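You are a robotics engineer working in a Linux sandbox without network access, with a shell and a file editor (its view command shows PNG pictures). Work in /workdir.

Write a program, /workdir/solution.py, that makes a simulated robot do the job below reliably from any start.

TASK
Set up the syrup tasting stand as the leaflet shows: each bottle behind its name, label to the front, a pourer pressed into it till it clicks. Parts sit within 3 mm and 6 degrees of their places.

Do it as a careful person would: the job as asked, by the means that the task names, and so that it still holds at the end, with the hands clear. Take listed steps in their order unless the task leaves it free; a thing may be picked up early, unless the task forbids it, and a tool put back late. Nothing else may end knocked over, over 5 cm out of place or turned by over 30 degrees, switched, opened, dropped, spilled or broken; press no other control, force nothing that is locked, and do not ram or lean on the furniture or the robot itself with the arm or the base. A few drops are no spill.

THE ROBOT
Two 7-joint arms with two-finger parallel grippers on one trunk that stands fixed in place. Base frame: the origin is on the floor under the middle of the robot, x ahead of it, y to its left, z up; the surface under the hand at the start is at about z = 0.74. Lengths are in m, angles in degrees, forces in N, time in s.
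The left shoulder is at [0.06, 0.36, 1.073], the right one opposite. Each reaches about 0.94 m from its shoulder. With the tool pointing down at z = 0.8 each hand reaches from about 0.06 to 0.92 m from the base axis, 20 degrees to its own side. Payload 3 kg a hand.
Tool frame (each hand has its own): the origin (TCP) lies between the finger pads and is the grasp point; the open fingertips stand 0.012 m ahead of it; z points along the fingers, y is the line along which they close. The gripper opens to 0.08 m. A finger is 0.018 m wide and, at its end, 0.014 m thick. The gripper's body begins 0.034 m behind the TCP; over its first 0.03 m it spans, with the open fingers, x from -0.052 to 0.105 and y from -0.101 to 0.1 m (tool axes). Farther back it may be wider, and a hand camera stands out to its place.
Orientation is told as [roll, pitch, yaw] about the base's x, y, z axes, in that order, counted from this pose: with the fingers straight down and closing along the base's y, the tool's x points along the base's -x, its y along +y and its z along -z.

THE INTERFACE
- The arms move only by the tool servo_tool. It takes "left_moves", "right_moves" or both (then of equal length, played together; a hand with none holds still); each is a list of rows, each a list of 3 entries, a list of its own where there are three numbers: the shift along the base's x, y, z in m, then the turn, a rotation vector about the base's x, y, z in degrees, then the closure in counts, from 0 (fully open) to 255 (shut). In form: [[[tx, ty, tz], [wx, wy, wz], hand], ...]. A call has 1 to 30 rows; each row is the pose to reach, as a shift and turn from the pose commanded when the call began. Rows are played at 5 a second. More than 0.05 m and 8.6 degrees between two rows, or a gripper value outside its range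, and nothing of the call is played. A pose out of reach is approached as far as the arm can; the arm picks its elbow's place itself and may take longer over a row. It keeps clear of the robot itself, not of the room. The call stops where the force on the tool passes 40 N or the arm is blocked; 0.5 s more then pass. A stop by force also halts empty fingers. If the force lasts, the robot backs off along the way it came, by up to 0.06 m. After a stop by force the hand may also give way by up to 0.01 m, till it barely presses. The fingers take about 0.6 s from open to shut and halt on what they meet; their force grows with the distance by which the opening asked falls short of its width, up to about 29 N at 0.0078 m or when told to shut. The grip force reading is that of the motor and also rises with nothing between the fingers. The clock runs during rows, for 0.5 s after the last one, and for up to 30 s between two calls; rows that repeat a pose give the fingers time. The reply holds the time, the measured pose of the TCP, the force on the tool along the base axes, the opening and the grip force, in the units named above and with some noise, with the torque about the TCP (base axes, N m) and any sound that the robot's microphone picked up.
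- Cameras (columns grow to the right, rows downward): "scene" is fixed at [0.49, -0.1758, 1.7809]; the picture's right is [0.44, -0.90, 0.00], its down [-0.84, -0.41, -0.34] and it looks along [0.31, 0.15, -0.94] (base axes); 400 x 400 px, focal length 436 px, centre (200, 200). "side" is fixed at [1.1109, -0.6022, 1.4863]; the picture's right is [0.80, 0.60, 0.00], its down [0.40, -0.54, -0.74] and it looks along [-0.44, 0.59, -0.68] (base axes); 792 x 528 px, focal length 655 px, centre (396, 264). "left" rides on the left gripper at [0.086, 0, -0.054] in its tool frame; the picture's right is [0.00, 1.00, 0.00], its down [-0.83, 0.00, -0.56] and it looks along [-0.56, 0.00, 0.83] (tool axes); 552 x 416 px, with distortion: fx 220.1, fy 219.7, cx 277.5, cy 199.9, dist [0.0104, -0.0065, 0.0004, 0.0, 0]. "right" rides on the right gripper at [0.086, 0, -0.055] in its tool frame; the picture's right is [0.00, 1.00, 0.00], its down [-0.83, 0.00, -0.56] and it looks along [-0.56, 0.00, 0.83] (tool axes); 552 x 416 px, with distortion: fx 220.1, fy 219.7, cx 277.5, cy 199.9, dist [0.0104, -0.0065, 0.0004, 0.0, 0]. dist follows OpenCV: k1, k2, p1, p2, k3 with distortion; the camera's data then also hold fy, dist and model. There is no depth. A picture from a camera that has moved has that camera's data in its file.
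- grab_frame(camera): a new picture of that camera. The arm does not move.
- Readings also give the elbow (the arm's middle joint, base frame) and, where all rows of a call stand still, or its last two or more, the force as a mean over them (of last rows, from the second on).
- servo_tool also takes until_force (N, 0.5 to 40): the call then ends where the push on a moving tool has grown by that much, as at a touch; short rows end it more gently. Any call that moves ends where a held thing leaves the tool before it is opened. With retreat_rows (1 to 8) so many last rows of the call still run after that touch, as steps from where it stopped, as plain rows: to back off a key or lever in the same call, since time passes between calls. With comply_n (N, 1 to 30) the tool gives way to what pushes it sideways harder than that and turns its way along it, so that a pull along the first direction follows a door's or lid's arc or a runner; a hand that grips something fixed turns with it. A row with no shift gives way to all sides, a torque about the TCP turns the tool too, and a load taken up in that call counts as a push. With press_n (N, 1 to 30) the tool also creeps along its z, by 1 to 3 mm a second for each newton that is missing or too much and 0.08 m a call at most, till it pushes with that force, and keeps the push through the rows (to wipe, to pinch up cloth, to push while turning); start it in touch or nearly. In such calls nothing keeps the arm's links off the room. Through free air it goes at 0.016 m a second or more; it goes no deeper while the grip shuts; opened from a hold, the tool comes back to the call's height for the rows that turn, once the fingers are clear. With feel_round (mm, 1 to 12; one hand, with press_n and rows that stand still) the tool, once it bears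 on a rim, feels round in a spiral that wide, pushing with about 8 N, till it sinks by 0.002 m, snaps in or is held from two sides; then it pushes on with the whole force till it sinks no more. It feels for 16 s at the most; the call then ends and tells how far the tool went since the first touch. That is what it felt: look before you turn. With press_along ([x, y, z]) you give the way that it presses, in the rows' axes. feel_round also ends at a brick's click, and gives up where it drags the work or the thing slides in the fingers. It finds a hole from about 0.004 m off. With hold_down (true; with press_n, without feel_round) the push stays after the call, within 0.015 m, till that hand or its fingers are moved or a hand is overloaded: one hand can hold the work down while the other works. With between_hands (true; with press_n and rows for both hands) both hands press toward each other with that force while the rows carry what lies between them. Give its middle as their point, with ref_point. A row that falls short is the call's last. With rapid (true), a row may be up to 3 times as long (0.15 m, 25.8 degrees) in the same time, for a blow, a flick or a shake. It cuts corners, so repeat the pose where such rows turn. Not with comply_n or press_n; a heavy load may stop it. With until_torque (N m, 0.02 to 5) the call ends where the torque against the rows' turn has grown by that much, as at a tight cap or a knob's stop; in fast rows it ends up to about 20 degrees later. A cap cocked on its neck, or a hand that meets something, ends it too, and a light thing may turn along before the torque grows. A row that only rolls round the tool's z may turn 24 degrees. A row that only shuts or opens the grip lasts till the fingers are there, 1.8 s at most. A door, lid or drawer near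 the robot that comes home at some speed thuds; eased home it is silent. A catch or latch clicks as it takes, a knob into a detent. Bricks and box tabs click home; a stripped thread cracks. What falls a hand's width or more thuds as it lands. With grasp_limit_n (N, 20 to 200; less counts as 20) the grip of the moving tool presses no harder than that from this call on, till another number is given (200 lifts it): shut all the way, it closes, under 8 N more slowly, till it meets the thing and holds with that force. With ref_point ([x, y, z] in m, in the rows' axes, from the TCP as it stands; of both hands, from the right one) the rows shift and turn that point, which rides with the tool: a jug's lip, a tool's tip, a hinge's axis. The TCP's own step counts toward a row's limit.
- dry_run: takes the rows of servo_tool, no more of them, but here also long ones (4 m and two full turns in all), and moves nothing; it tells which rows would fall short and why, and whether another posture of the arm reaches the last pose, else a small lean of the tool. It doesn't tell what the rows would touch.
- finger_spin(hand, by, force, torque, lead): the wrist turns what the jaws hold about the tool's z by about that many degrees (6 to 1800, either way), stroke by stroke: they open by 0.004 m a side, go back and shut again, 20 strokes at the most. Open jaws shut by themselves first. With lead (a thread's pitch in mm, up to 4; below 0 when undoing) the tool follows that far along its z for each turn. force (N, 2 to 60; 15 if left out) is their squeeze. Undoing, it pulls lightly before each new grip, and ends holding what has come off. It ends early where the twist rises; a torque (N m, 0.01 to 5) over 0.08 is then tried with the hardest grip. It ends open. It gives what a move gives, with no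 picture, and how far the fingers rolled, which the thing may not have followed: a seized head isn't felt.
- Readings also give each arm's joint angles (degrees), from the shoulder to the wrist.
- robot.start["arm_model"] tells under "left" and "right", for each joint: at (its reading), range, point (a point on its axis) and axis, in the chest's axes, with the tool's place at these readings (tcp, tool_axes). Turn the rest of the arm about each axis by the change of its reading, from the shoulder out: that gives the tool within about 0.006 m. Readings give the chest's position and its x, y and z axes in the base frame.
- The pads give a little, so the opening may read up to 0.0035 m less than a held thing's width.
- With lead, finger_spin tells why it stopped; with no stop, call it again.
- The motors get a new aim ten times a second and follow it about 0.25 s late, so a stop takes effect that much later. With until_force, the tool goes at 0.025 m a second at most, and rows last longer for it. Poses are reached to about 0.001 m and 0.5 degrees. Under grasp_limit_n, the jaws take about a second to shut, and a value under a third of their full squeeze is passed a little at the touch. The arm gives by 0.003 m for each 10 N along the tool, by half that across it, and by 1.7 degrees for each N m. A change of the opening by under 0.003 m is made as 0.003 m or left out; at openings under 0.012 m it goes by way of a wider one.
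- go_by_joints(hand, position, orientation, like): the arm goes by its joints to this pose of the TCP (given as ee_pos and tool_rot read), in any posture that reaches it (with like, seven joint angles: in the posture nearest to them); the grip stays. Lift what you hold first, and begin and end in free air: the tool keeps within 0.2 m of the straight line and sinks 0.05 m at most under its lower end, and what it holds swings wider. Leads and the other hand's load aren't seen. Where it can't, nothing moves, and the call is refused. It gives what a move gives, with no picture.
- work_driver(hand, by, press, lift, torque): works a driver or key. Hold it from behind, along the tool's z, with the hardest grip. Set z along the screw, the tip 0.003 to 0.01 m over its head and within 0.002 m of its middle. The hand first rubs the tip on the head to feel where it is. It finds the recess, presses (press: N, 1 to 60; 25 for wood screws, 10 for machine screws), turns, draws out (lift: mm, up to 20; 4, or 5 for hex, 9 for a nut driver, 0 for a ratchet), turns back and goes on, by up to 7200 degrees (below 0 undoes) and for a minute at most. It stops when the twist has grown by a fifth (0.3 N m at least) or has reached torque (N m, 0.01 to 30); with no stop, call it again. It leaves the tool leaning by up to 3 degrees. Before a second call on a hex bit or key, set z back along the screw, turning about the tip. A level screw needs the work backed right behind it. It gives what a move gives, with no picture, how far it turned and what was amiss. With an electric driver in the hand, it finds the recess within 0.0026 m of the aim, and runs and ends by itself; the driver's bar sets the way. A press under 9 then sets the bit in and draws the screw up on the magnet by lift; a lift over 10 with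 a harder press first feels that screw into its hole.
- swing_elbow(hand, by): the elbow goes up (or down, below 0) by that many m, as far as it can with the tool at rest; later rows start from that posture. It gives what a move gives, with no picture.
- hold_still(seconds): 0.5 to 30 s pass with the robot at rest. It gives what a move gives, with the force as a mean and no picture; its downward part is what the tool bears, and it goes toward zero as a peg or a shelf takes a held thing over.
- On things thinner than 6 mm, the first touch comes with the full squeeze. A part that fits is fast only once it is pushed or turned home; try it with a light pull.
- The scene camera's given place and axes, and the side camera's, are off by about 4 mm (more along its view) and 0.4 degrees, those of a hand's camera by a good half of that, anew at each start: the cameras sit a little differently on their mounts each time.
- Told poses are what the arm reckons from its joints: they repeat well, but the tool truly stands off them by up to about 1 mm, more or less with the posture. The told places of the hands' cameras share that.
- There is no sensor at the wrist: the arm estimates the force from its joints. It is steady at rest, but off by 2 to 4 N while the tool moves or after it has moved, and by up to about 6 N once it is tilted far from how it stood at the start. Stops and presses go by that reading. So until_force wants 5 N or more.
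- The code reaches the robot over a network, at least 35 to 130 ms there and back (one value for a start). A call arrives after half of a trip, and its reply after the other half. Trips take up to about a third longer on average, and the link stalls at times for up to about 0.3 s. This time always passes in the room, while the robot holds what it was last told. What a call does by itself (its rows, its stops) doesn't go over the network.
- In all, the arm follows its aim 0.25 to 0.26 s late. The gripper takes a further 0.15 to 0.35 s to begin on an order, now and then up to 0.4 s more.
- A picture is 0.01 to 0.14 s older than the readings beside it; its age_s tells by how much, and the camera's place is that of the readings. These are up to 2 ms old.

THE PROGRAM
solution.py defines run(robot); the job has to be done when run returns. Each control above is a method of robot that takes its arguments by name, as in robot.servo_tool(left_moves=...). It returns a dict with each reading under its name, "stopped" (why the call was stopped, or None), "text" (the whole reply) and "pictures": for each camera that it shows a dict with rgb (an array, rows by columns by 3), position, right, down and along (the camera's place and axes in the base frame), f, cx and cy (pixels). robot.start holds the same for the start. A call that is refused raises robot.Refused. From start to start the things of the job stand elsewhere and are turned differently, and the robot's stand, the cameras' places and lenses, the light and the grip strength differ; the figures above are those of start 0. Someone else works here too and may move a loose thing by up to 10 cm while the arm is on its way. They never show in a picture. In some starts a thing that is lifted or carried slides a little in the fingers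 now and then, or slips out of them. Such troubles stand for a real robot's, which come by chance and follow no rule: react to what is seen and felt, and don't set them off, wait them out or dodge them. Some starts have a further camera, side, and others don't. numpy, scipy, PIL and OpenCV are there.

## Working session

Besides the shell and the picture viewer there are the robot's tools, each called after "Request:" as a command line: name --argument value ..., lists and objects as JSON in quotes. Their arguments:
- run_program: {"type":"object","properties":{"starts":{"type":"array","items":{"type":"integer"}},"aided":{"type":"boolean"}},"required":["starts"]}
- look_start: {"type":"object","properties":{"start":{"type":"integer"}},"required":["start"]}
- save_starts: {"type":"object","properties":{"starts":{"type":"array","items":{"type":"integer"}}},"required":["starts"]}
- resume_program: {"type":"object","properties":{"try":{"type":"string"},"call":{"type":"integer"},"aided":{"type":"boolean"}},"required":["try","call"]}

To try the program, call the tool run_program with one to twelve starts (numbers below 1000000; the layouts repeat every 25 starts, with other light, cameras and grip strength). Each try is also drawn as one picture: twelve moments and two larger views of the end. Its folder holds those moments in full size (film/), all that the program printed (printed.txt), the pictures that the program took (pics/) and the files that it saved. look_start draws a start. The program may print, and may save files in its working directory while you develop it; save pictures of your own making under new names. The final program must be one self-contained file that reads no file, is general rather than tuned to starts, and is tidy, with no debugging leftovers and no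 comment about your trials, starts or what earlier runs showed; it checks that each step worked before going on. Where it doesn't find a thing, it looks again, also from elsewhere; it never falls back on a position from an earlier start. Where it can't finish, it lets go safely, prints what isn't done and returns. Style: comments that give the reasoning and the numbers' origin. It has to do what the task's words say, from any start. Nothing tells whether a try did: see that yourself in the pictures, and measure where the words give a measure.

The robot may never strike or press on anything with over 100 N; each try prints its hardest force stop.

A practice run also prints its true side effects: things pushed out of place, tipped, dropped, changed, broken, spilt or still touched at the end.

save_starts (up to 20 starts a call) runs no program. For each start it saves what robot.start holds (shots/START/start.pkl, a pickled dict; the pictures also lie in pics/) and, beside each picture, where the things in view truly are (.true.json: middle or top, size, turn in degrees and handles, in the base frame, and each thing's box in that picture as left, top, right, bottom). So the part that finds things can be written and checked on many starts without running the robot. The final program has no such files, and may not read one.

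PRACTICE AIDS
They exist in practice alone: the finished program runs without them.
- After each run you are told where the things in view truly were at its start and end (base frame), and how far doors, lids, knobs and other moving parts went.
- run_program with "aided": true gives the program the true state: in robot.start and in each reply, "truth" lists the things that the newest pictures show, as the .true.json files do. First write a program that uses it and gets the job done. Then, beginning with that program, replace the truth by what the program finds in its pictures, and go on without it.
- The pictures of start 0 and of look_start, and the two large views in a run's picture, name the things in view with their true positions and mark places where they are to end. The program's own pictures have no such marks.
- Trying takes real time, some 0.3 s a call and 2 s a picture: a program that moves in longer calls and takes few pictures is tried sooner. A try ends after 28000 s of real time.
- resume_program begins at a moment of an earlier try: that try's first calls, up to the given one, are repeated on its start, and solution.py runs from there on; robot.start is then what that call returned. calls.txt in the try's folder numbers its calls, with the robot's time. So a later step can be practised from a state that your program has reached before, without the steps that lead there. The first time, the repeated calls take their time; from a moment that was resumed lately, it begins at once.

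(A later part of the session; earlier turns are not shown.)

```bash
cd /workdir && ls && wc -l src/*.py && cat src/10_geometry.py src/20_shapes.py
```

```text
dev
pics
runs
shots
solution.py
src
src_014
src_017
start0
v
   330 src/10_geometry.py
   118 src/20_shapes.py
   215 src/30_vision.py
   294 src/40_scene.py
   206 src/50_hand.py
   551 src/60_plan.py
   431 src/70_job.py
  2145 total
import collections
import contextlib
import copy
import functools
import itertools

import cv2
import numpy as np
from numpy.linalg import inv as inverse
from scipy.linalg import block_diag
from scipy.ndimage import gaussian_filter1d
from scipy.sparse import coo_matrix
from scipy.sparse.csgraph import dijkstra
from scipy.spatial.transform import Rotation

# ---------------------------------------------------------------- geometry
# Lengths are in mm and angles in degrees throughout; a pose is a 4 x 4 matrix.

X, Y, Z = np.eye(3)
TABLE = 740.0


def frame(at=(0, 0, 0), turn=(0, 0, 0)):
    """The pose at a point, turned by a rotation vector."""
    pose = np.eye(4)
    pose[:3, :3] = cv2.Rodrigues(np.radians(np.array(turn, float)))[0]
    pose[:3, 3] = at
    return pose


def standing(x, y, z, yaw=0.0):
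    return frame((x, y, z), (0, 0, yaw))


def flat(pose):
    """The nearest pose that stands on the table."""
    return standing(*pose[:2, 3], TABLE, yaw_of(pose))


def apply(pose, points):
    return np.asarray(points, float) @ pose[:3, :3].T + pose[:3, 3]


def shifted(pose, by):
    return frame(by) @ pose


def rotation_vector(pose):
    return np.degrees(cv2.Rodrigues(np.ascontiguousarray(pose[:3, :3]))[0].ravel())


def yaw_of(pose):
    return np.degrees(np.arctan2(pose[1, 0] - pose[0, 1], pose[0, 0] + pose[1, 1]))


def lean_of(pose):
    return angle(pose[:3, 2], Z)


def wrap(degrees):
    return (degrees + 180) % 360 - 180


def norm(vectors):
    return np.linalg.norm(vectors, axis=-1)


def unit(vectors):
    return vectors / np.maximum(norm(vectors), 1e-9)[..., None]


def angle(first, second):
    """The angles between unit vectors."""
    return np.degrees(np.arccos(np.clip((first * second).sum(-1), -1, 1)))


def square_to(axes, vectors):
    """The directions nearest to the vectors that are square to the (unit) axes."""
    return unit(vectors - axes * (axes * vectors).sum(-1, keepdims=True))


def ramp(values, zero, one):
    """0 at `zero`, 1 at `one` and beyond, linear between."""
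    return np.clip((values - zero) / (one - zero), 0, 1)


class Boxes:
    """A set of boxes: their poses (... x 4 x 4) and half sizes (... x 3)."""

    def __init__(self, poses=(), halves=()):
        self.poses = np.reshape(poses, (-1, 4, 4))
        self.halves = np.reshape(halves, (-1, 3))

    def __add__(self, other):
        return Boxes(np.concatenate([self.poses, other.poses]), np.concatenate([self.halves, other.halves]))

    def at(self, pose):
        """The boxes carried to a pose, or to each of several."""
        poses = np.reshape(pose, (-1, 1, 4, 4))
        return Boxes(poses @ self.poses, np.tile(self.halves, (len(poses), 1)))

    def grown(self, margin):
        return Boxes(self.poses, self.halves + margin)

    def corners(self):
        local = np.array(list(itertools.product((-1, 1), repeat=3))) * self.halves[:, None]
        return local @ self.poses[:, :3, :3].transpose(0, 2, 1) + self.poses[:, None, :3, 3]

    def contain(self, points):
        local = np.einsum('pbi,bij->pbj', points[:, None] - self.poses[:, :3, 3], self.poses[:, :3, :3])
        return (np.abs(local) <= self.halves).all(2).any(1)

    def limits(self):
        """The least and the greatest x, y and z."""
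        corners = self.corners().reshape(-1, 3)
        return np.array([corners.min(0), corners.max(0)])

    def cut(self, eye, points):
        """Which lines of sight from the eye to the points pass through which box (points x boxes)."""
        axes, middles = self.poses[:, :3, :3], self.poses[:, :3, 3]
        start = np.einsum('bi,bij->bj', eye - middles, axes)
        way = np.einsum('pi,bij->pbj', points - eye, axes) + 1e-9
        near, far = (-self.halves - start) / way, (self.halves - start) / way
        enter, leave = np.minimum(near, far).max(2), np.maximum(near, far).min(2)
        return (enter < leave) & (enter < 1) & (leave > 0)

    def room(self, spots):
        """How far spots (... x 2) on the table are from the boxes, seen from above, in a map of 2 mm cells."""
        free = np.ones((1000, 1000), np.uint8)
        for corners in self.corners()[..., :2] / 2 + (0, 500):
            cv2.fillConvexPoly(free, cv2.convexHull(np.rint(corners).astype(np.int32)), 0)
        cells = np.rint(spots / 2 + (0, 500)).astype(int).clip(0, 999)
        return 2 * np.minimum(cv2.distanceTransform(free, cv2.DIST_L2, 5), 500)[cells[..., 1], cells[..., 0]]

    def gap(self, other, horizon=30.0):
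        """The least distance to another set, up to the horizon; never overrated (separating axes)."""
        apart = other.poses[None, :, :3, 3] - self.poses[:, None, :3, 3]
        span = [np.einsum('bij,bj->bi', np.abs(s.poses[:, :3, :3]), s.halves) for s in (self, other)]
        i, j = np.nonzero((np.abs(apart) < span[0][:, None] + span[1][None] + horizon).all(2))
        if not len(i):
            return horizon
        a, b = self.poses[i, :3, :3].transpose(0, 2, 1), other.poses[j, :3, :3].transpose(0, 2, 1)
        crossed = np.cross(a[:, :, None], b[:, None]).reshape(-1, 9, 3) + 1e-6 * a[:, :1]
        axes = np.concatenate([a, b, unit(crossed)], 1)
        extent = sum((np.abs(axes @ own.transpose(0, 2, 1)) * halves[:, None]).sum(2)
                     for own, halves in ((a, self.halves[i]), (b, other.halves[j])))
        return min(horizon, (np.abs((axes * apart[i, j][:, None]).sum(2)) - extent).max(1).min())


def block(x, y, z, pose=np.eye(4)):
    """One box, given by its limits along each axis."""
    limits = np.array([x, y, z], float)
    return Boxes(pose @ frame(limits.mean(1)), np.ptp(limits, axis=1) / 2)


def together(box_sets):
    box_sets = [Boxes(), *box_sets]
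    return Boxes(np.concatenate([s.poses for s in box_sets]), np.concatenate([s.halves for s in box_sets]))


# Kinds of edges: the outline of the shape's own colour, a mark drawn on a face, the outline of bare steel.
OUTLINE, MARK, STEEL = range(3)


class Shape:
    """A rigid shape: boxes for collisions and hiding, edges to fit, and colour probes to search with."""

    def __init__(self, colour, spacing=2.5):
        self.colour, self.spacing = colour, spacing
        self.boxes = Boxes()
        self.probes = []
        self.variants = []  # changes of pose that show in its edges but not in its colours
        self.telltale = None
        # One row for each sample: point, tangent, the normals of the two faces, rounding, box, kind.
        self.edges = np.zeros((0, 15))

    def _samples(self, points, tangents, first, second, rounding=0.0, kind=OUTLINE):
        rows = np.zeros((len(points), 15))
        for column, vectors in zip((0, 3, 6, 9), (points, tangents, first, second)):
            rows[:, column:column + 3] = vectors
        rows[:, 12:] = rounding, len(self.boxes.halves) - 1, kind
        self.edges = np.vstack([self.edges, rows])

    def _line(self, start, end, *faces, **traits):
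        count = max(1, int(norm(end - start) / self.spacing))
        shares = (np.arange(count)[:, None] + 1) / (count + 1)
        self._samples(start + shares * (end - start), unit(end - start), *faces, **traits)

    def _circle(self, z, radius):
        angles = np.linspace(0, 2 * np.pi, int(2 * np.pi * radius / self.spacing), endpoint=False)
        out = np.outer(np.cos(angles), X) + np.outer(np.sin(angles), Y)
        return z * Z + radius * out, np.cross(Z, out), out

    def box(self, x, y, z, rounding=0.0):
        added = block(x, y, z)
        self.boxes += added
        middle, half = added.poses[0, :3, 3], added.halves[0] - rounding
        for axis, a, b in itertools.product(range(3), (-1, 1), (-1, 1)):
            along, first, second = np.roll(np.eye(3), -axis, 0) * [[1], [a], [b]]
            at = middle + (first + second) * half
            self._line(at - along * half, at + along * half, first, second, rounding=rounding)
        return self

    def cylinder(self, radius, z):
        self.boxes += block((-radius, radius), (-radius, radius), z)
        self._line(z[0] * Z, z[1] * Z, 0, 0, rounding=radius)
        for height, face in zip(z, (-Z, Z)):
            points, tangents, out = self._circle(height, radius)
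            self._samples(points, tangents, face, out)
        return self

    def tube(self, radius, length, pose):
        """A steel tube along the z axis of a pose."""
        self.boxes += block((-radius, radius), (-radius, radius), (0, length), pose)
        self._line(*apply(pose, [0 * Z, length * Z]), 0, 0, rounding=radius, kind=STEEL)
        return self

    def solid(self, boxes):
        """Volume whose edges are not worth fitting."""
        self.boxes += boxes
        return self

    def mark(self, start, end, face, darker):
        """An edge drawn on a face, with the direction of its darker side."""
        self._line(np.array(start, float), np.array(end, float), face, darker, kind=MARK)
        return self

    def recess(self, x, y, z, length, width):
        """A darker rectangle in the top of the last box."""
        for along, out in ((X * length, Y * width), (Y * width, X * length)):
            for side in (-1, 1):
                at = np.array([x, y, z]) + side * out / 2
                self.mark(at - along / 2, at + along / 2, Z, -side * unit(out))
        return self

    def bore(self, z, radius):
        """A darker circle in the top of the last cylinder."""
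        points, tangents, out = self._circle(z, radius)
        self._samples(points, tangents, Z, -out, kind=MARK)
        return self

    def probe(self, xs, ys, zs, weight=1.0, colour=None):
        """Points that should show the colour, or should not if the weight is negative."""
        points = np.array(list(itertools.product(xs, ys, zs)), float)
        self.probes.append((colour or self.colour, points, weight))
        return self

    def cloud(self):
        """Probes for a search in any attitude: just inside the edges, and well outside them."""
        if not self.colour:
            return self.probes
        rows = self.edges[self.edges[:, 14] == OUTLINE]
        rows = rows[::len(rows) // 70 + 1]
        points, first, second, rounding = rows[:, :3], rows[:, 6:9], rows[:, 9:12], rows[:, 12:13]
        outside = np.vstack([points + (rounding + 9) * face for face in (first, second)])
        return [(self.colour, points - 2 * (first + second), 1.0),
                (self.colour, outside[~self.boxes.grown(6).contain(outside)], -0.3)]

    def apart(self, pose, other):
        """How far the shape's corners lie apart in two poses."""
        return norm(self.boxes.at(pose).corners() - self.boxes.at(other).corners()).max()

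    def lying(self, pose):
        """The stable pose on z = 0, with its middle over the origin, that is nearest to an attitude."""
        sizes = np.ptp(self.boxes.limits(), axis=0)
        up = max((sign * axis for axis in np.eye(3)[sizes < 1.5 * sizes.min()] for sign in (1, -1)),
                 key=lambda axis: axis @ pose[2, :3])
        turn = unit(np.cross(up + 1e-6 * Y, Z)) * angle(up, Z)
        low, high = self.boxes.at(frame(turn=turn)).limits()
        return frame((*-(low + high)[:2] / 2, -low[2]), turn)

    def contour(self, eye):
        """The edge samples that show from the eye: points, tangents, inward directions, boxes, kinds."""
        points, tangents, first, second = (self.edges[:, k:k + 3] for k in (0, 3, 6, 9))
        rounding, (boxes, kinds) = self.edges[:, 12:13], self.edges[:, 13:].T.astype(int)
        rays = unit(points - eye)
        across = unit(np.cross(tangents, rays))
        # A mark seen at a grazing angle is too narrow to tell its two sides apart.
        pick = (kinds == MARK) & ((first * rays).sum(1) < -0.3)
        found = [(points[pick], tangents[pick], second[pick], boxes[pick], kinds[pick])]
        for out in (across, -across):
            pick = (kinds != MARK) & ((out * first).sum(1) >= 0) & ((out * second).sum(1) >= 0)
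            found.append(((points + rounding * out)[pick], tangents[pick], -out[pick], boxes[pick], kinds[pick]))
        return [np.concatenate(column) for column in zip(*found)]


class Telltale:
    """What tells the `twins` apart, poses that have the same outline: patches that are paler than the first one.

    The patches face -y once turned by one of the `yaws`. If the second is a `gap`, it is only as pale as what
    lies behind it, which the further patches show."""

    def __init__(self, twins, patches, yaws=(0,), gap=False):
        self.twins, self.gap = twins, gap
        self.sides = [standing(0, 0, 0, yaw) for yaw in yaws]
        self.points = np.array([point for patch in patches for point in itertools.product(*patch)], float)
        self.count = len(patches)


class Part:
    """A thing and where it is believed to be: on the table, or in a holder (another part or a hand)."""

    def __init__(self, name, shape, local=None, holder=None):
        self.name, self.shape, self.local, self.holder = name, shape, local, holder
        self.nominal, self.lost, self.seat = local, local is None, None

    @property
    def known(self):
        return not self.lost and (self.holder is None or self.holder.known)

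    @property
    def stands(self):
        """Whether it is upright on the bare table."""
        return self.known and not self.holder and lean_of(self.local) < 1 and abs(self.local[2, 3] - TABLE) < 0.5

    @property
    def pose(self):
        return self.holder.pose @ self.local if self.holder else self.local

    @property
    def boxes(self):
        return self.shape.boxes.at(self.pose)

    def put(self, pose, holder=None, seat=None):
        self.local = self.nominal = inverse(holder.pose) @ pose if holder else pose
        self.holder, self.seat, self.lost = holder, seat, False

    def within(self, other):
        return self is other or (self.holder is not None and self.holder.within(other))


# ---------------------------------------------------------------- the parts of the kit
# Each has its origin in the middle of its foot, with z up and its front toward -y. The sizes were
# measured in pictures, and checked with the fingers' opening and by touch.

FLAVOURS = ('lemon', 'rose', 'mint', 'grape', 'caramel')
POCKETS = (-112, -56, 0, 56, 112)
SOCKETS = (-140, 140)
SQUARE = (0, 90, 180, 270)


def base_shape():
    shape = Shape('wood', 4).box((-160, 160), (-68, 68), (1.5, 26))
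    for x in POCKETS:
        shape.recess(x, 6, 26, 42, 42)
    for x in SOCKETS:
        shape.recess(x, 50, 26, 19.3, 19.3)
    shape.recess(0, -43.3, 26, 242.8, 33.5)
    shape.variants = [standing(0, 0, 0, 180)]
    shape.probe(range(-150, 151, 25), (-62, 60), [24]).probe((-152, 152), (-40, -10, 20), [24])
    shape.probe(range(-150, 151, 50), (-82, 82), [24], -1).probe((-174, 174), (-45, 0, 45), [24], -1)
    return shape


def grid_shape():
    shape = Shape(None).box((-120, 120), (-15, 15), (0, 16), rounding=1.5)
    for x in range(-110, 111, 10):
        shape.recess(x, 0, 16, 4, 20)
    shape.variants = [frame(x * X) for x in (-10, 10)]
    shape.probe(range(-110, 111, 10), (-5, 5), [16], 1, 'striped')
    shape.probe(range(-110, 111, 20), (-28, 28), [16], -0.5, 'striped')
    return shape.probe((-135, 135), (-5, 5), [16], -0.3, 'striped')


def upside_down(height):
    return frame(height * Z, 180 * Y)


def bottle_shape(flavour):
    shape = Shape(flavour).box((-18.9, 18.9), (-18.9, 18.9), (0, 76), rounding=2.5)
    shape.cylinder(9.8, (80, 98)).bore(98, 7)
    # The label is pale paper round a coloured emblem.
    shape.telltale = Telltale([standing(0, 0, 0, yaw) for yaw in SQUARE], [
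        ((x - 1, x, x + 1), [-19.2], (z - 2, z, z + 2)) for x, z in ((0, 41), *itertools.product((-12, 12), (32, 48)))])
    shape.probe((-14, 0, 14), (-14, 0, 14), [72]).probe([0], [0], (10, 40, 90))
    return shape.probe((-30, 30), (-14, 14), [72], -0.5).probe((-14, 14), (-30, 30), [72], -0.5)


def pourer_shape():
    shape = Shape('dark', 1.5).cylinder(6.6, (2.4, 14)).cylinder(10.8, (15.3, 27.8))
    shape.tube(2.9, 16, frame(28 * Z)).tube(2.9, 19, frame(44 * Z, 28 * X)).solid(block((-3, 3), (-3, 3), (0, 2)))
    shape.variants = [standing(0, 0, 0, yaw) for yaw in range(20, 360, 20)]
    return shape.probe((-5, 5), (-5, 5), [22], 0.4)


def post_shape():
    shape = Shape('dark').box((-9, 9), (-9, 9), (0, 175))
    # The slot for the sign runs along x; it is 4.6 wide and 28 deep.
    shape.telltale = Telltale([end @ standing(0, 0, 0, yaw) for end in (np.eye(4), upside_down(175)) for yaw in (0, 90)],
                              [((x - w, x + w), [0], (164, 167, 170)) for x, w in ((0, 6), (0, 0.5), (-14, 1), (14, 1))],
                              (90, 270), gap=True)
    return shape.probe((-4, 4), (-4, 4), (40, 90, 140)).probe((-22, 22), [0], (40, 90, 140), -0.5)


def sign_shape():
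    shape = Shape('teal', 4).box((-158, 158), (-2, 2), (0, 60))
    # On both faces the white heading stands from 27 to 43, and the band under it is bare.
    shape.telltale = Telltale([np.eye(4), upside_down(60)],
                              [(range(-90, 91, 3), [-2], zs) for zs in ((20, 23), (37, 40))], (0, 180))
    shape.probe(range(-150, 151, 20), [0], (20, 52), 2)
    return shape.probe((-170, 170), [0], (20, 52), -0.5)


def wooden_block(length, width, height):
    x, y = length / 2, width / 2
    shape = Shape('wood').box((-x, x), (-y, y), (0, height))
    shape.probe(np.linspace(6 - x, x - 6, 7), (6 - y, y - 6), [height - 2])
    shape.probe(np.linspace(6 - x, x - 6, 4), (-y - 12, y + 12), [height - 2], -0.7)
    return shape.probe((-x - 12, x + 12), (6 - y, y - 6), [height - 2], -0.7)


def leaflet_shape():
    """An A3 sheet leaning back on a stand. It is only an obstacle, told by its drawings of sign and base."""
    slope = frame(turn=(-31, 0, 0))
    shape = Shape(None).solid(block((-215, 215), (-5, 10), (0, 310), slope) + block((-215, 215), (0, 160), (0, 5)))
    for colour, spots in (('teal', ((-70, 97), (-45, 94), (-20, 91), (30, 106), (55, 103), (85, 100))),
                          ('wood', ((-180, 199), (-150, 195), (-120, 191), (115, 84), (150, 84), (190, 84)))):
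        shape.probes.append((colour, apply(slope, [(x, 0, z) for x, z in spots]), 1.0))
    return shape


def pads_shape():
    """The edges of the open fingers' black pads, in the tool frame."""
    shape = Shape(None, 0.25).solid(block((0, 0), (0, 0), (0, 0)))
    for side in (-1, 1):
        shape.mark((9, side * 49.3, -4), (9, side * 49.3, 8), X, -side * Y)
        shape.mark((9, side * 41, 9.2), (9, side * 48, 9.2), X, -Z)
        shape.mark((-9, side * 40.5, -5.5), (-9, side * 45, -5.5), X, Z)
    return shape


def finger_boxes(opening):
    """Both fingers in the tool frame; they slant outward toward the gripper's body."""
    finger = together(block(*limits) for limits in (
        ((-9, 9), (0, 14), (-10, 12)), ((-10, 10), (4, 21), (-22, -10)), ((-11, 11), (8, 28), (-34, -22))))
    return finger.at([standing(0, opening / 2, 0), standing(0, -opening / 2, 0, 180)])


# The rest of the hand: body, a housing on one side, the camera on the other, the wrist and its knob.
HAND = together(block(*limits) for limits in (
    ((-21, 21), (-101, 101), (-112, -34)), ((-52, -20), (-16, 16), (-80, -40)), ((20, 112), (-14, 14), (-83, -47)),
    ((-45, 45), (-45, 45), (-260, -110)), ((-20, 20), (-95, 95), (-150, -110))))
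# About the wrist's middle, with x toward the elbow. The forearm bulges inward.
WRIST = block((-135, 50), (-58, 58), (-50, 80))
FOREARMS = {'left': block((-50, 260), (-58, 130), (-52, 52)), 'right': block((-50, 260), (-130, 58), (-52, 52))}
BODY_EDGE = block((-19, 19), (-101, 101), (-42, -35))  # as much of the body as its own camera sees
TABLE_TOP = block((400, 1400), (-700, 700), (TABLE - 50, TABLE))
```

```bash
cd /workdir && cat src/30_vision.py src/40_scene.py
```

```text
# ---------------------------------------------------------------- pictures

# Hue limits and least saturation of each colour, once the picture is balanced on the white table.
HUES = {'rose': (-17, 7, 0.28), 'caramel': (9, 26.5, 0.26), 'wood': (26.5, 40, 0.32), 'lemon': (41, 58, 0.38),
        'mint': (116, 150, 0.24), 'teal': (155, 196, 0.15), 'grape': (244, 274, 0.24)}


def has_colour(rgb, colour):
    """How surely balanced pixels (rows x columns x 3) are of that colour, from 0 to 1."""
    hue, saturation, value = cv2.split(cv2.cvtColor(np.maximum(rgb, 0), cv2.COLOR_RGB2HSV))
    if colour == 'dark':
        return ramp(value, 0.42, 0.30) * ramp(saturation, 0.5, 0.3)
    if colour == 'white':
        return ramp(value, 0.42, 0.55) * ramp(saturation, 0.2, 0.12)
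    low, high, least = HUES[colour]
    off = np.abs(wrap(hue - (low + high) / 2)) - (high - low) / 2
    return ramp(off, 1.5, -1.5) * ramp(saturation, least - 0.06, least + 0.06) * ramp(value, 0.05, 0.12)


class Camera:
    """A camera's traits: the correction to its told pose, how well that is known, and how it shows white."""

    def __init__(self, shift, turn):
        self.correction, self.white = np.eye(4), None
        self.information = np.diag(np.repeat([shift, turn], 3) ** -2.0)


class View:
    """One picture, with the camera's pose and what of the robot was in the way."""

    def __init__(self, picture, camera):
        self.camera = camera
        self.told = frame(1000 * np.asarray(picture['position']))
        left, _, right = np.linalg.svd(np.array([picture[axis] for axis in ('right', 'down', 'along')]).T)
        self.told[:3, :3] = left @ right
        self.focal = np.array([picture['f'], picture.get('fy', picture['f'])])
        self.centre = np.array([picture['cx'], picture['cy']]) - 0.5  # from the picture's corner to its first pixel
        self.lens = picture.get('dist', np.zeros(5))
        self.rgb = picture['rgb'].astype(np.float32)
        self.free, self.masks = None, {}
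        self.hide(Boxes())
        # The cast stays the same for a camera, and its first picture is mostly of the table.
        if camera.white is None:
            camera.white = self._white()
        self.rgb /= camera.white

    def hide(self, boxes):
        """Note what of the robot is in the way; `free` marks the pixels that it and the border leave."""
        self.blind = boxes
        self.free = np.pad(np.ones(np.subtract(self.rgb.shape[:2], 6), np.float32), 3)
        for corners in boxes.corners():
            cv2.fillConvexPoly(self.free, cv2.convexHull(np.rint(self.pixels(corners)).astype(np.int32)), 0)

    def unhidden(self):
        view = copy.copy(self)
        view.hide(Boxes())
        return view

    @property
    def pose(self):
        return self.told @ self.camera.correction

    @property
    def eye(self):
        return self.pose[:3, 3]

    def _white(self):
        """The table's colour: the brighter half of what shows where the table is."""
        points = np.array(list(itertools.product(range(570, 950, 10), range(-550, 550, 10), [TABLE])), float)
        colours = self.sample(self.rgb, self.pixels(points[self.sees(points)]))
        brightness = colours.min(1)
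        return np.median(colours[brightness >= np.percentile(brightness, 60)], 0)

    def pixels(self, points):
        local = apply(inverse(self.pose), points)
        x, y = np.moveaxis(np.clip(local[..., :2] / np.maximum(local[..., 2:], 1e-3), -3, 3), -1, 0)
        k1, k2, p1, p2, k3 = self.lens
        r2 = np.minimum(x * x + y * y, 4)
        radial = 1 + r2 * (k1 + r2 * (k2 + r2 * k3))
        return self.centre + self.focal * np.stack([x * radial + 2 * p1 * x * y + p2 * (r2 + 2 * x * x),
                                                    y * radial + 2 * p2 * x * y + p1 * (r2 + 2 * y * y)], -1)

    def sees(self, points, obstacles=Boxes()):
        pixels = self.pixels(points)
        inside = ((pixels > 3) & (pixels < np.subtract(self.rgb.shape[1::-1], 4))).all(1)
        return inside & ~(obstacles + self.blind).cut(self.eye, points).any(1)

    @staticmethod
    def sample(image, pixels):
        """The image's values at a list or a table of pixel positions."""
        if not len(pixels):
            return np.zeros(pixels.shape[:-1] + image.shape[2:])
        table = pixels.astype(np.float32).reshape(len(pixels), -1, 2)
        return cv2.remap(image, table, None, cv2.INTER_LINEAR, borderMode=cv2.BORDER_REPLICATE).reshape(
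            pixels.shape[:-1] + image.shape[2:])

    def mask(self, colour):
        """Where the picture has a colour, or the grid's grey stripes."""
        if colour not in self.masks:
            smooth = cv2.GaussianBlur(self.rgb, (0, 0), 0.8)
            if colour == 'striped':
                value = smooth.max(2)
                dips = cv2.morphologyEx(value, cv2.MORPH_BLACKHAT, np.ones((9, 9), np.uint8))
                dips *= ramp(np.ptp(smooth, axis=2), 0.16, 0.08)
                self.masks[colour] = ramp(cv2.GaussianBlur(dips, (0, 0), 2.5), 0.03, 0.1)
            else:
                self.masks[colour] = has_colour(smooth, colour)
        return self.masks[colour]

    def edges(self, part, others, reach):
        """Look for the part's edges within `reach` steps of where they are expected.

        A step is a pixel, or from close by the 0.8 mm to which the shapes are true. Returns the expected
        points, the steps that each moves across its edge for 1 mm along x, y and z, how many steps
        further in the edge was found, and how clear it is (0 to 1)."""
        pose, eye = part.pose, self.eye
        points, tangents, inward, boxes, kinds = part.shape.contour(apply(inverse(pose), eye))
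        points, tangents, inward = apply(pose, points), tangents @ pose[:3, :3].T, inward @ pose[:3, :3].T
        # An edge with more of the same part behind it is no outline.
        ends = np.where(kinds[:, None] == MARK, points, 2 * (points - inward) - eye)
        hidden = part.boxes.grown(-0.2).cut(eye, ends) & (boxes[:, None] != np.arange(len(part.boxes.halves)))
        keep = self.sees(points, others) & ~hidden.any(1)
        if not keep.any():
            return np.zeros((0, 3)), np.zeros((0, 3)), np.zeros(0), np.zeros(0)
        points, tangents, inward, kinds = points[keep], tangents[keep], inward[keep], kinds[keep, None]
        at = self.pixels(points)
        motion = np.stack([self.pixels(points + axis) - at for axis in (X, Y, Z)], 2)
        along = unit(np.einsum('pij,pj->pi', motion, tangents))
        across = along[:, ::-1] * (1, -1)
        across *= np.sign(np.einsum('pi,pij,pj->p', across, motion, inward))[:, None]
        size = np.maximum(0.8 * self.focal[0] / norm(points - eye), 1)[:, None]
        # Profiles across the edge in half steps, each the mean of three neighbouring lines.
        steps = np.arange(-2 * reach - 6, 2 * reach + 7) / 2
        lines = at[:, None] + steps[:, None] * (size * across)[:, None]
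        profiles = sum(self.sample(self.rgb, lines + k * along[:, None]) for k in (-1, 0, 1)) / 3
        slopes = 2 * gaussian_filter1d(profiles, 1.5, axis=1, order=1)
        strength = np.where(kinds == MARK, np.maximum(-slopes.mean(2), 0), norm(slopes) / np.sqrt(3))
        clear = ramp(strength, 0.008, 0.04)
        if part.shape.colour:
            # At the outline the part's colour has to begin; other edges count for little.
            own = has_colour(gaussian_filter1d(profiles, 1.5, axis=1), part.shape.colour)
            begins = np.maximum(np.roll(own, -5, 1), np.roll(own, -3, 1)) - np.roll(own, 6, 1)
            clear *= np.where(kinds == OUTLINE, 0.15 + 0.85 * np.clip(begins, 0, 1), 1)
        peaks = (strength > np.roll(strength, 1, 1)) & (strength >= np.roll(strength, -1, 1))
        clear *= peaks & (np.abs(steps) <= reach)
        rows = np.arange(len(at))
        best = np.clip((clear * strength ** 0.5 * np.exp(-(steps / reach) ** 2)).argmax(1), 1, len(steps) - 2)
        before, peak, after = (strength[rows, best + k] for k in (-1, 0, 1))
        offsets = steps[best] + np.clip(0.25 * (after - before) / (2 * peak - before - after + 1e-9), -0.5, 0.5)
        return points, np.einsum('pi,pij->pj', across / size, motion), offsets, clear[rows, best]


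# How far a pose may be off before a fit: along and about x, y and z. For a part in a holder these are
# its own axes, for others the robot's.
TUMBLED = (6, 6, 6, 8, 8, 8)
ON_TABLE = (15, 15, 1e-3, 1e-4, 1e-4, 15)
NUDGED = (3, 3, 1e-3, 1e-4, 1e-4, 3)
STAYED = (1.5, 1.5, 1e-3, 1e-4, 1e-4, 1)
SEATED = (2, 2, 2, 1.5, 1.5, 3)
PLAY = (0.6, 0.6, 0.1, 0.05, 0.05, 0.2)  # in a hole
FIRM = (1.0, 0.15, 0.4, 0.02, 0.3, 0.1)  # between the pads
SLID = (0.7, 0.2, 6, 0.02, 4, 0.3)
OFFERED = (2.5, 1.5, 4, 6, 4, 2)  # between the other hand's pads


def pivot(part):
    return part.pose if part.holder else frame(part.pose[:3, 3])


def fit(views, parts, loose, cameras=(), reaches=(6, 4, 3, 2, 2), noise=1.0):
    """Move the loose parts (part: its doubt) and the cameras till the models' edges meet the pictures'.

    What a loose part holds moves with it and counts for it. Returns, for each part involved, how many
    edge samples should show and the share of them that do."""
    parts = [part for part in parts if part.known]
    others = {part: [other for other in parts if other is not part]
              for part in parts if any(part.within(root) for root in loose)}
    movers = list(loose) + list(cameras)
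    prior = block_diag(*(np.diag(np.power(doubt, -2.0)) for doubt in loose.values()),
                       *(camera.information for camera in cameras))
    moved = np.zeros(len(prior))
    for reach in reaches:
        rows, found = [], []
        for part, view in itertools.product(others, views):
            hiding = together(other.boxes.grown(1.0) for other in others[part])
            points, gain, offsets, clear = view.edges(part, hiding, reach)
            row = np.zeros((len(points), len(movers), 6))
            for k, mover in enumerate(movers):
                if mover is view.camera or part.within(mover):
                    pose, sign = (view.pose, -1) if mover is view.camera else (pivot(mover), 1)
                    row[:, k, :3] = sign * gain @ pose[:3, :3]
                    row[:, k, 3:] = sign * np.radians(np.cross(points - pose[:3, 3], gain) @ pose[:3, :3])
            rows.append(row.reshape(len(points), len(prior)))
            found.append((part, offsets, clear))
        rows, offsets, clear = np.vstack(rows), *(np.concatenate([f[k] for f in found]) for k in (1, 2))
        step = np.zeros(len(prior))
        for scale in np.geomspace(reach, max(0.5, reach / 4), 5):
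            weighted = rows.T * (clear / (noise * (1 + ((offsets - rows @ step) / scale) ** 2)) ** 2)
            information = weighted @ rows + prior
            step = np.linalg.solve(information, weighted @ offsets - prior @ moved)
        moved += step
        for mover, change in zip(movers, step.reshape(-1, 6)):
            if mover in loose:
                about = inverse(mover.pose) @ pivot(mover)
                mover.local = mover.local @ about @ frame(change[:3], change[3:]) @ inverse(about)
            else:
                mover.correction = mover.correction @ frame(change[:3], change[3:])
    for k, camera in enumerate(cameras, len(loose)):
        camera.information = inverse(inverse(information)[6 * k:6 * k + 6, 6 * k:6 * k + 6])
    met = (np.abs(offsets - rows @ step) < 1.0) & (clear > 0.3)
    owner = np.concatenate([[list(others).index(part)] * len(values) for part, values, _ in found])
    return {part: (int((owner == k).sum()), met[owner == k].sum() / max(1, (owner == k).sum()))
            for k, part in enumerate(others)}



class Floorplan:
    """Level slices through the room: at each cell, the share of the pictures that show a colour there."""

    CELL, PAD = 3.0, 80
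    XS, YS = np.arange(450, 1150, CELL), np.arange(-680, 680, CELL)

    def __init__(self, views):
        self.views, self.slices = views, {}

    def slice(self, colour, z):
        z = 2 * round(z / 2)
        if (colour, z) not in self.slices:
            points = np.stack(np.meshgrid(self.XS, self.YS, [z], indexing='ij'), -1)[:, :, 0]
            votes, voters = 0, 0
            for view in self.views:
                pixels = view.pixels(points)
                free = view.sample(view.free, pixels)
                votes, voters = votes + free * view.sample(view.mask(colour), pixels), voters + free
            # One picture alone cannot tell how far away a colour is.
            self.slices[colour, z] = np.pad(votes / np.maximum(voters, 2.5), self.PAD)
        return self.slices[colour, z]

    def search(self, probes, yaws):
        """Slide and turn the probes over the table: the best agreement (1 at most) and its pose."""
        best = (-np.inf, None)
        for yaw in yaws:
            score = np.zeros((len(self.XS), len(self.YS)), np.float32)
            for colour, points, weight in probes:
                for x, y, z in apply(standing(0, 0, TABLE, yaw), points):
                    i, j = self.PAD + round(x / self.CELL), self.PAD + round(y / self.CELL)
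                    score += weight * self.slice(colour, z)[i:i + len(self.XS), j:j + len(self.YS)]
            i, j = np.unravel_index(score.argmax(), score.shape)
            if score[i, j] > best[0]:
                best = (score[i, j], standing(self.XS[i], self.YS[j], TABLE, yaw))
        return best[0] / sum(len(points) * weight for _, points, weight in probes if weight > 0), best[1]

    def tumble(self, shape, others, alike):
        """A few poses, in any attitude, in which a shape fills a blob of its colour that nothing known explains.

        `others` are the boxes of all that is known, `alike` of those things that have the same colour."""
        probes, random = shape.cloud(), np.random.default_rng(len(self.views))
        colour, cell = probes[0][0], np.array([self.CELL, self.CELL, 4])
        origin = np.array([self.XS[0], self.YS[0], TABLE - 2]) - self.PAD * cell * (1, 1, 0)
        votes = np.stack([self.slice(colour, origin[2] + k * cell[2]) for k in range(52)], -1)
        cells = np.argwhere(votes[..., 1:-1] > 0.2) + (0, 0, 1)
        cells = cells[np.argsort(-votes[tuple(cells.T)])[:60000]]
        votes[:] = 0
        for some in np.array_split(cells, len(cells) // 5000 + 1):
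            some = some[~others.grown(2).contain(origin + some * cell)]
            points, shown = origin + some * cell, np.zeros((2, len(some)))
            for view in self.views:
                # A picture cannot tell if the cell is hidden, or has something of the same colour behind it.
                tells = view.sees(points, others) & ~alike.cut(view.eye, 4 * points - 3 * view.eye).any(1)
                shown += tells * view.sample(view.mask(colour), view.pixels(points)), tells
            votes[tuple(some.T)] = shown[0] / np.maximum(shown[1], 2.5)
        chances = votes[tuple(cells.T)].astype(float) ** 6
        if not chances.any():
            return []
        points = np.vstack([points for _, points, _ in probes])
        weights = np.concatenate([[weight] * len(points) for _, points, weight in probes])
        middle = points[weights > 0].mean(0)

        def agreement(turns, places):
            at = (points - middle) @ turns.as_matrix().transpose(0, 2, 1) + places[:, None]
            index = np.rint((at - origin) / cell).astype(int).clip(0, np.subtract(votes.shape, 1))
            return votes[tuple(index.T)].T @ weights

        # Of many random poses the better ones climb on in ever smaller random steps.
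        places = origin + cell * random.choice(cells, 6000, p=chances / chances.sum())
        turns = Rotation.random(len(places), random)
        scores, size = agreement(turns, places), norm(points - middle).max()
        for count, step in zip(np.geomspace(1500, 60, 80).astype(int), np.geomspace(12, 1.5, 80)):
            keep = np.argsort(-scores)[:count]
            scores, places, turns = scores[keep], places[keep], turns[keep]
            tried = (Rotation.from_rotvec(random.normal(0, step / size, (count, 3))) * turns,
                     places + random.normal(0, step / 2, (count, 3)))
            gain = agreement(*tried) - scores
            turns[gain > 0], places[gain > 0] = (values[gain > 0] for values in tried)
            scores += np.maximum(gain, 0)
        poses = []
        for k in np.argsort(-scores):
            pose = frame(places[k], turns[int(k)].as_rotvec(degrees=True)) @ frame(-middle)
            if all(norm(apply(pose, points)[:, None] - apply(other, points)).min(1).mean() > 5 for other in poses):
                poses.append(pose)
        return poses[:5]

    def front_edge(self):
        """The x at which the white table begins."""
        white = self.slice('white', TABLE)[self.PAD:-self.PAD, self.PAD:-self.PAD][:, np.abs(self.YS) < 400]
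        return self.XS[np.argmax(np.median(white, 1) > 0.5)]


class Scene:
    """What is believed about the things on the table."""

    def __init__(self):
        self.base, self.grid = Part('base', base_shape()), Part('drip grid', grid_shape())
        self.bottles = [Part(f'{flavour} bottle', bottle_shape(flavour)) for flavour in FLAVOURS]
        self.pourer_block = Part('pourer block', wooden_block(140, 90, 20))
        self.pourers = [Part('pourer', pourer_shape(), standing(x, y, 8), self.pourer_block)
                        for x, y in ((-45, -25), (0, -25), (45, -25), (-22.5, 25), (22.5, 25))]
        self.post_block = Part('post block', wooden_block(130, 50, 24))
        self.posts = [Part('post', post_shape(), standing(x, 0, 6), self.post_block) for x in (-35, 35)]
        self.rest = Part('sign rest', wooden_block(120, 44, 20))
        self.sign = Part('sign', sign_shape(), standing(0, 0, 5), self.rest)
        self.leaflet = Part('leaflet', leaflet_shape())
        self.kit = [self.grid, *self.bottles, *self.pourers, *self.posts, self.sign]
        self.parts = [self.base, self.pourer_block, self.post_block, self.rest, self.leaflet, *self.kit]
        self.unread = set()  # the parts of which it is not yet known which way round they are
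        self.alarms = []  # things that seemed gone: the part, its pose and the eye
        self.front_edge = None

    def members(self, root):
        return [part for part in self.parts if part.within(root) and (part is root or not part.lost)]

    def obstacles(self, *without, exactly=None):
        return together(part.boxes for part in self.parts
                        if part.known and part is not exactly and not any(part.within(other) for other in without))

    def hazards(self):
        """The room in which lost things may stand: nobody moves one by more than 100."""
        zones = []
        for root in self.parts:
            if root.lost and root.local is not None:
                low, high = together(part.boxes for part in self.members(root)).limits()
                zones.append(block(*zip(low - 100, high + (100, 100, 0))))
        return together(zones)

    def beyond_edge(self):
        """What is off the table, which is 1300 wide and stands up to 50 to either side."""
        limits = ((0, self.front_edge), (-900, 900)), ((0, 1400), (-900, -590)), ((0, 1400), (590, 900))
        return together(block(x, y, (TABLE, TABLE + 1)) for x, y in limits)

    def loose(self):
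        """The parts that stand safely on the bare table, and may be set aside."""
        return [part for part in (self.grid, *self.bottles) if part.stands]

    def astray(self):
        """The parts that have fallen, and lie or stand where they should not."""
        return [part for part in self.kit if part.known and not part.holder and part not in self.loose()]

    def support(self, root, report):
        """How many edge samples of a thing and its load should show, and the share that do."""
        counts, shares = np.array([report.get(part, (0, 0)) for part in self.members(root)]).T
        return counts.sum(), counts @ shares / max(1, counts.sum())

    def guesses(self, root, plan):
        """Poses that a thing may have by its colours and by where it last was, each with its doubt."""
        last, guesses = root.local, []
        if root in (self.grid, *self.bottles) or root not in self.kit:
            probes = [(colour, apply(self._relative(part, root), points), weight)
                      for part in self.members(root) for colour, points, weight in part.shape.probes]
            yaws = (range(0, 90, 10) if root in self.bottles else
                    range(-180, 180, 3) if root in (self.base, self.pourer_block) else range(-180, 0, 2))
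            agreement, pose = plan.search(probes, yaws)
            guesses += [(pose, ON_TABLE)] * int(agreement > 0.2 or root is not self.leaflet)
        if last is not None:
            guesses.append((flat(last), ON_TABLE))
        if last is not None and root in self.kit:
            alike = together(part.boxes.grown(2) for part in self.kit
                             if part.known and part is not root and part.shape.colour == root.shape.colour)
            poses = plan.tumble(root.shape, self.obstacles(root), alike + self.beyond_edge())
            guesses += [(pose, TUMBLED) for pose in (last, *poses)]
        return guesses

    def find(self, root, plan):
        """Search the whole table for a thing with what it holds. True if its edges bear the find out."""
        last, guesses = root.local, self.guesses(root, plan)
        if root is self.leaflet:
            for pose, _ in guesses[:1]:
                root.put(pose)
            return root.known

        def attempt(guess, doubt):
            root.put(guess)
            count, share = self.support(root, fit(plan.views, self.parts, {root: doubt}))
            # With more freedom any fit gets a little better.
            return count * share ** 2 * (1 if doubt is TUMBLED else 1.15), count, share, root.local, doubt

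        best = max((attempt(*guess) for guess in guesses), key=lambda entry: entry[0])
        _, count, share, pose, _ = max(
            [best, *(attempt(best[3] @ variant, best[4]) for variant in root.shape.variants)],
            key=lambda entry: entry[0])
        if share < 0.35 or count < 80:
            root.local, root.lost = last, True
            return False
        root.put(flat(pose) if lean_of(pose) < 4 and abs(pose[2, 3] - TABLE) < 4 else pose)
        if root.shape.telltale:
            root.put(max((root.pose @ twin for twin in root.shape.telltale.twins), key=lambda pose: pose[2, 2]))
            self.unread.add(root)
        return True

    @staticmethod
    def _relative(part, root):
        return np.eye(4) if part is root else Scene._relative(part.holder, root) @ part.local

    def colour_share(self, root, view):
        """The share of a thing's probes in sight that show its colour."""
        seen = [1.0]
        for part in self.members(root):
            for colour, points, weight in part.shape.probes:
                points = apply(part.pose, points)
                points = points[view.sees(points, self.obstacles(part).grown(2)) & (weight > 0)]
                seen += list(view.sample(view.mask(colour), view.pixels(points)))
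        return np.mean(seen)

    def watch(self, view, focus=None):
        """Refit the thing at hand in a new picture, and mark as lost whatever is no longer where it was.

        The other things keep their poses: a glimpse at the picture's edge knows less than the survey did."""
        before = {part: part.local for part in self.parts if part.known and not part.holder and part.shape.edges.size}
        report = fit([view], self.parts, dict.fromkeys(before, NUDGED)) if before else {}
        for root, pose in before.items():
            root.local = pose
        for root, pose in before.items():
            count, share, moved = *self.support(root, report), False
            if focus and focus.within(root):
                count, share, moved = self.pinpoint(root, view)
            # Glare and shade can spoil the edges, so the colour has to be gone too unless they are many.
            gone = count >= 40 and share < 0.3 and (self.colour_share(root, view) < 0.45
                                                     or count >= 150 and share < 0.15)
            # If it has seemed gone from here before and was found in the same place, this view misleads.
            misleads = any(part is root and norm(eye - view.eye) < 40 and root.shape.apart(pose, was) < 6
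                           for part, was, eye in self.alarms)
            if (moved or gone) and not misleads:
                self.alarms.append((root, pose, view.eye))
                root.lost = True

    def pinpoint(self, root, view):
        """Refit a thing on the table, and what it holds within its play: the support, and whether it has moved."""
        start, held = root.local, [part for part in self.members(root) if part.holder]

        def attempt(guess, doubt, loose):
            root.local = guess
            for part in held:
                part.local = part.nominal
            count, share = self.support(root, fit([view], self.parts, {root: doubt} | dict.fromkeys(loose, PLAY)))
            return count * share, root.local, count, share

        # A fit can stick on parallel edges a few millimetres off, so others start from around it.
        stayed = attempt(start, STAYED, ())
        ways = apply(standing(0, 0, 0, yaw_of(start)), 8 * np.array([0 * X, X, -X, Y, -Y]))
        met, pose, *_ = max((attempt(shifted(start, way), ON_TABLE, ()) for way in ways), key=lambda entry: entry[0])
        better = met > 1.2 * stayed[0] + 5
        moved = better and root.shape.apart(pose, start) > 6
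        return *attempt(pose if better and not moved else start, STAYED, held)[2:], moved

    def refit_load(self, hand, view, firmly, loosely):
        """Find a carried part in the fingers, with one doubt if they have held it fast and another if not."""
        hand.carry(hand.load, hand.load.pose)
        jaws, before = hand.jaws, hand.jaws.local

        def attempt(drop, doubt, reaches):
            jaws.local = before @ frame(drop * Z)
            count, share = fit([view], self.parts, {jaws: doubt}, reaches=reaches, noise=1.5)[hand.load]
            return count * share, jaws.local, hand.load.pose

        # The part may have slid down or swung between the pads; a fit that says so has to be clearly better.
        firm = attempt(0, firmly, (4, 3, 2, 2))
        slid = max((attempt(drop, loosely, (8, 5, 3, 2, 2)) for drop in range(0, 29, 7)), key=lambda entry: entry[0])
        jaws.local = (slid if slid[0] > 1.08 * firm[0] + 3 and hand.load.shape.apart(slid[2], firm[2]) > 2 else firm)[1]

    def faults(self, views):
        """The seated parts that the pictures plainly do not show in their seats. Clicked pourers are fast."""
        seated = [part for part in self.kit if part.seat]
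        report = fit(views, self.parts, {self.base: NUDGED} | dict.fromkeys(seated, SEATED))
        faults = [part for part in seated if part not in self.pourers and (
            report[part][0] >= 40 and report[part][1] < 0.25 or part.shape.apart(part.local, part.nominal) > 8)]
        for part in seated:
            part.local = part.nominal
        return faults + [part for part in seated if part.shape.telltale and part not in faults
                         and self.votes(part, views)[0] < -0.9]

    def votes(self, part, views):
        """For each of a part's twin poses, the pictures' votes for (+) or against (-) it."""
        telltale, others = part.shape.telltale, self.obstacles(part).grown(2)
        votes = np.zeros(len(telltale.twins))
        for (k, twin), side, view in itertools.product(enumerate(telltale.twins), telltale.sides, views):
            face = part.pose @ twin @ side
            points = apply(face, telltale.points)
            sight = view.eye - points.mean(0)
            across, back, _ = unit(sight) @ face[:3, :3]
            # A face seen from far, or at a grazing angle, is too blurred to have a full vote.
            weight = ramp(-back, 0.2, 0.4) * ramp(norm(sight), 800, 450)
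            if weight and view.sees(points, others).all():
                plain, *pale = view.sample(view.rgb, view.pixels(points)).min(1).reshape(telltale.count, -1).mean(1)
                if telltale.gap:
                    weight = (ramp(-back, 0.45, 0.55) * ramp(abs(across), 0.12, 0.07) * ramp(norm(sight), 400, 300)
                              * ramp(min(pale[1:]) - plain, 0.12, 0.2))
                # The pale patches are paler by 0.2 of white or more; mirror images on bare glaze by under 0.1.
                votes[k] += weight * np.clip((min(pale) - plain - 0.08) / 0.07, -1, 1)
        return votes
```

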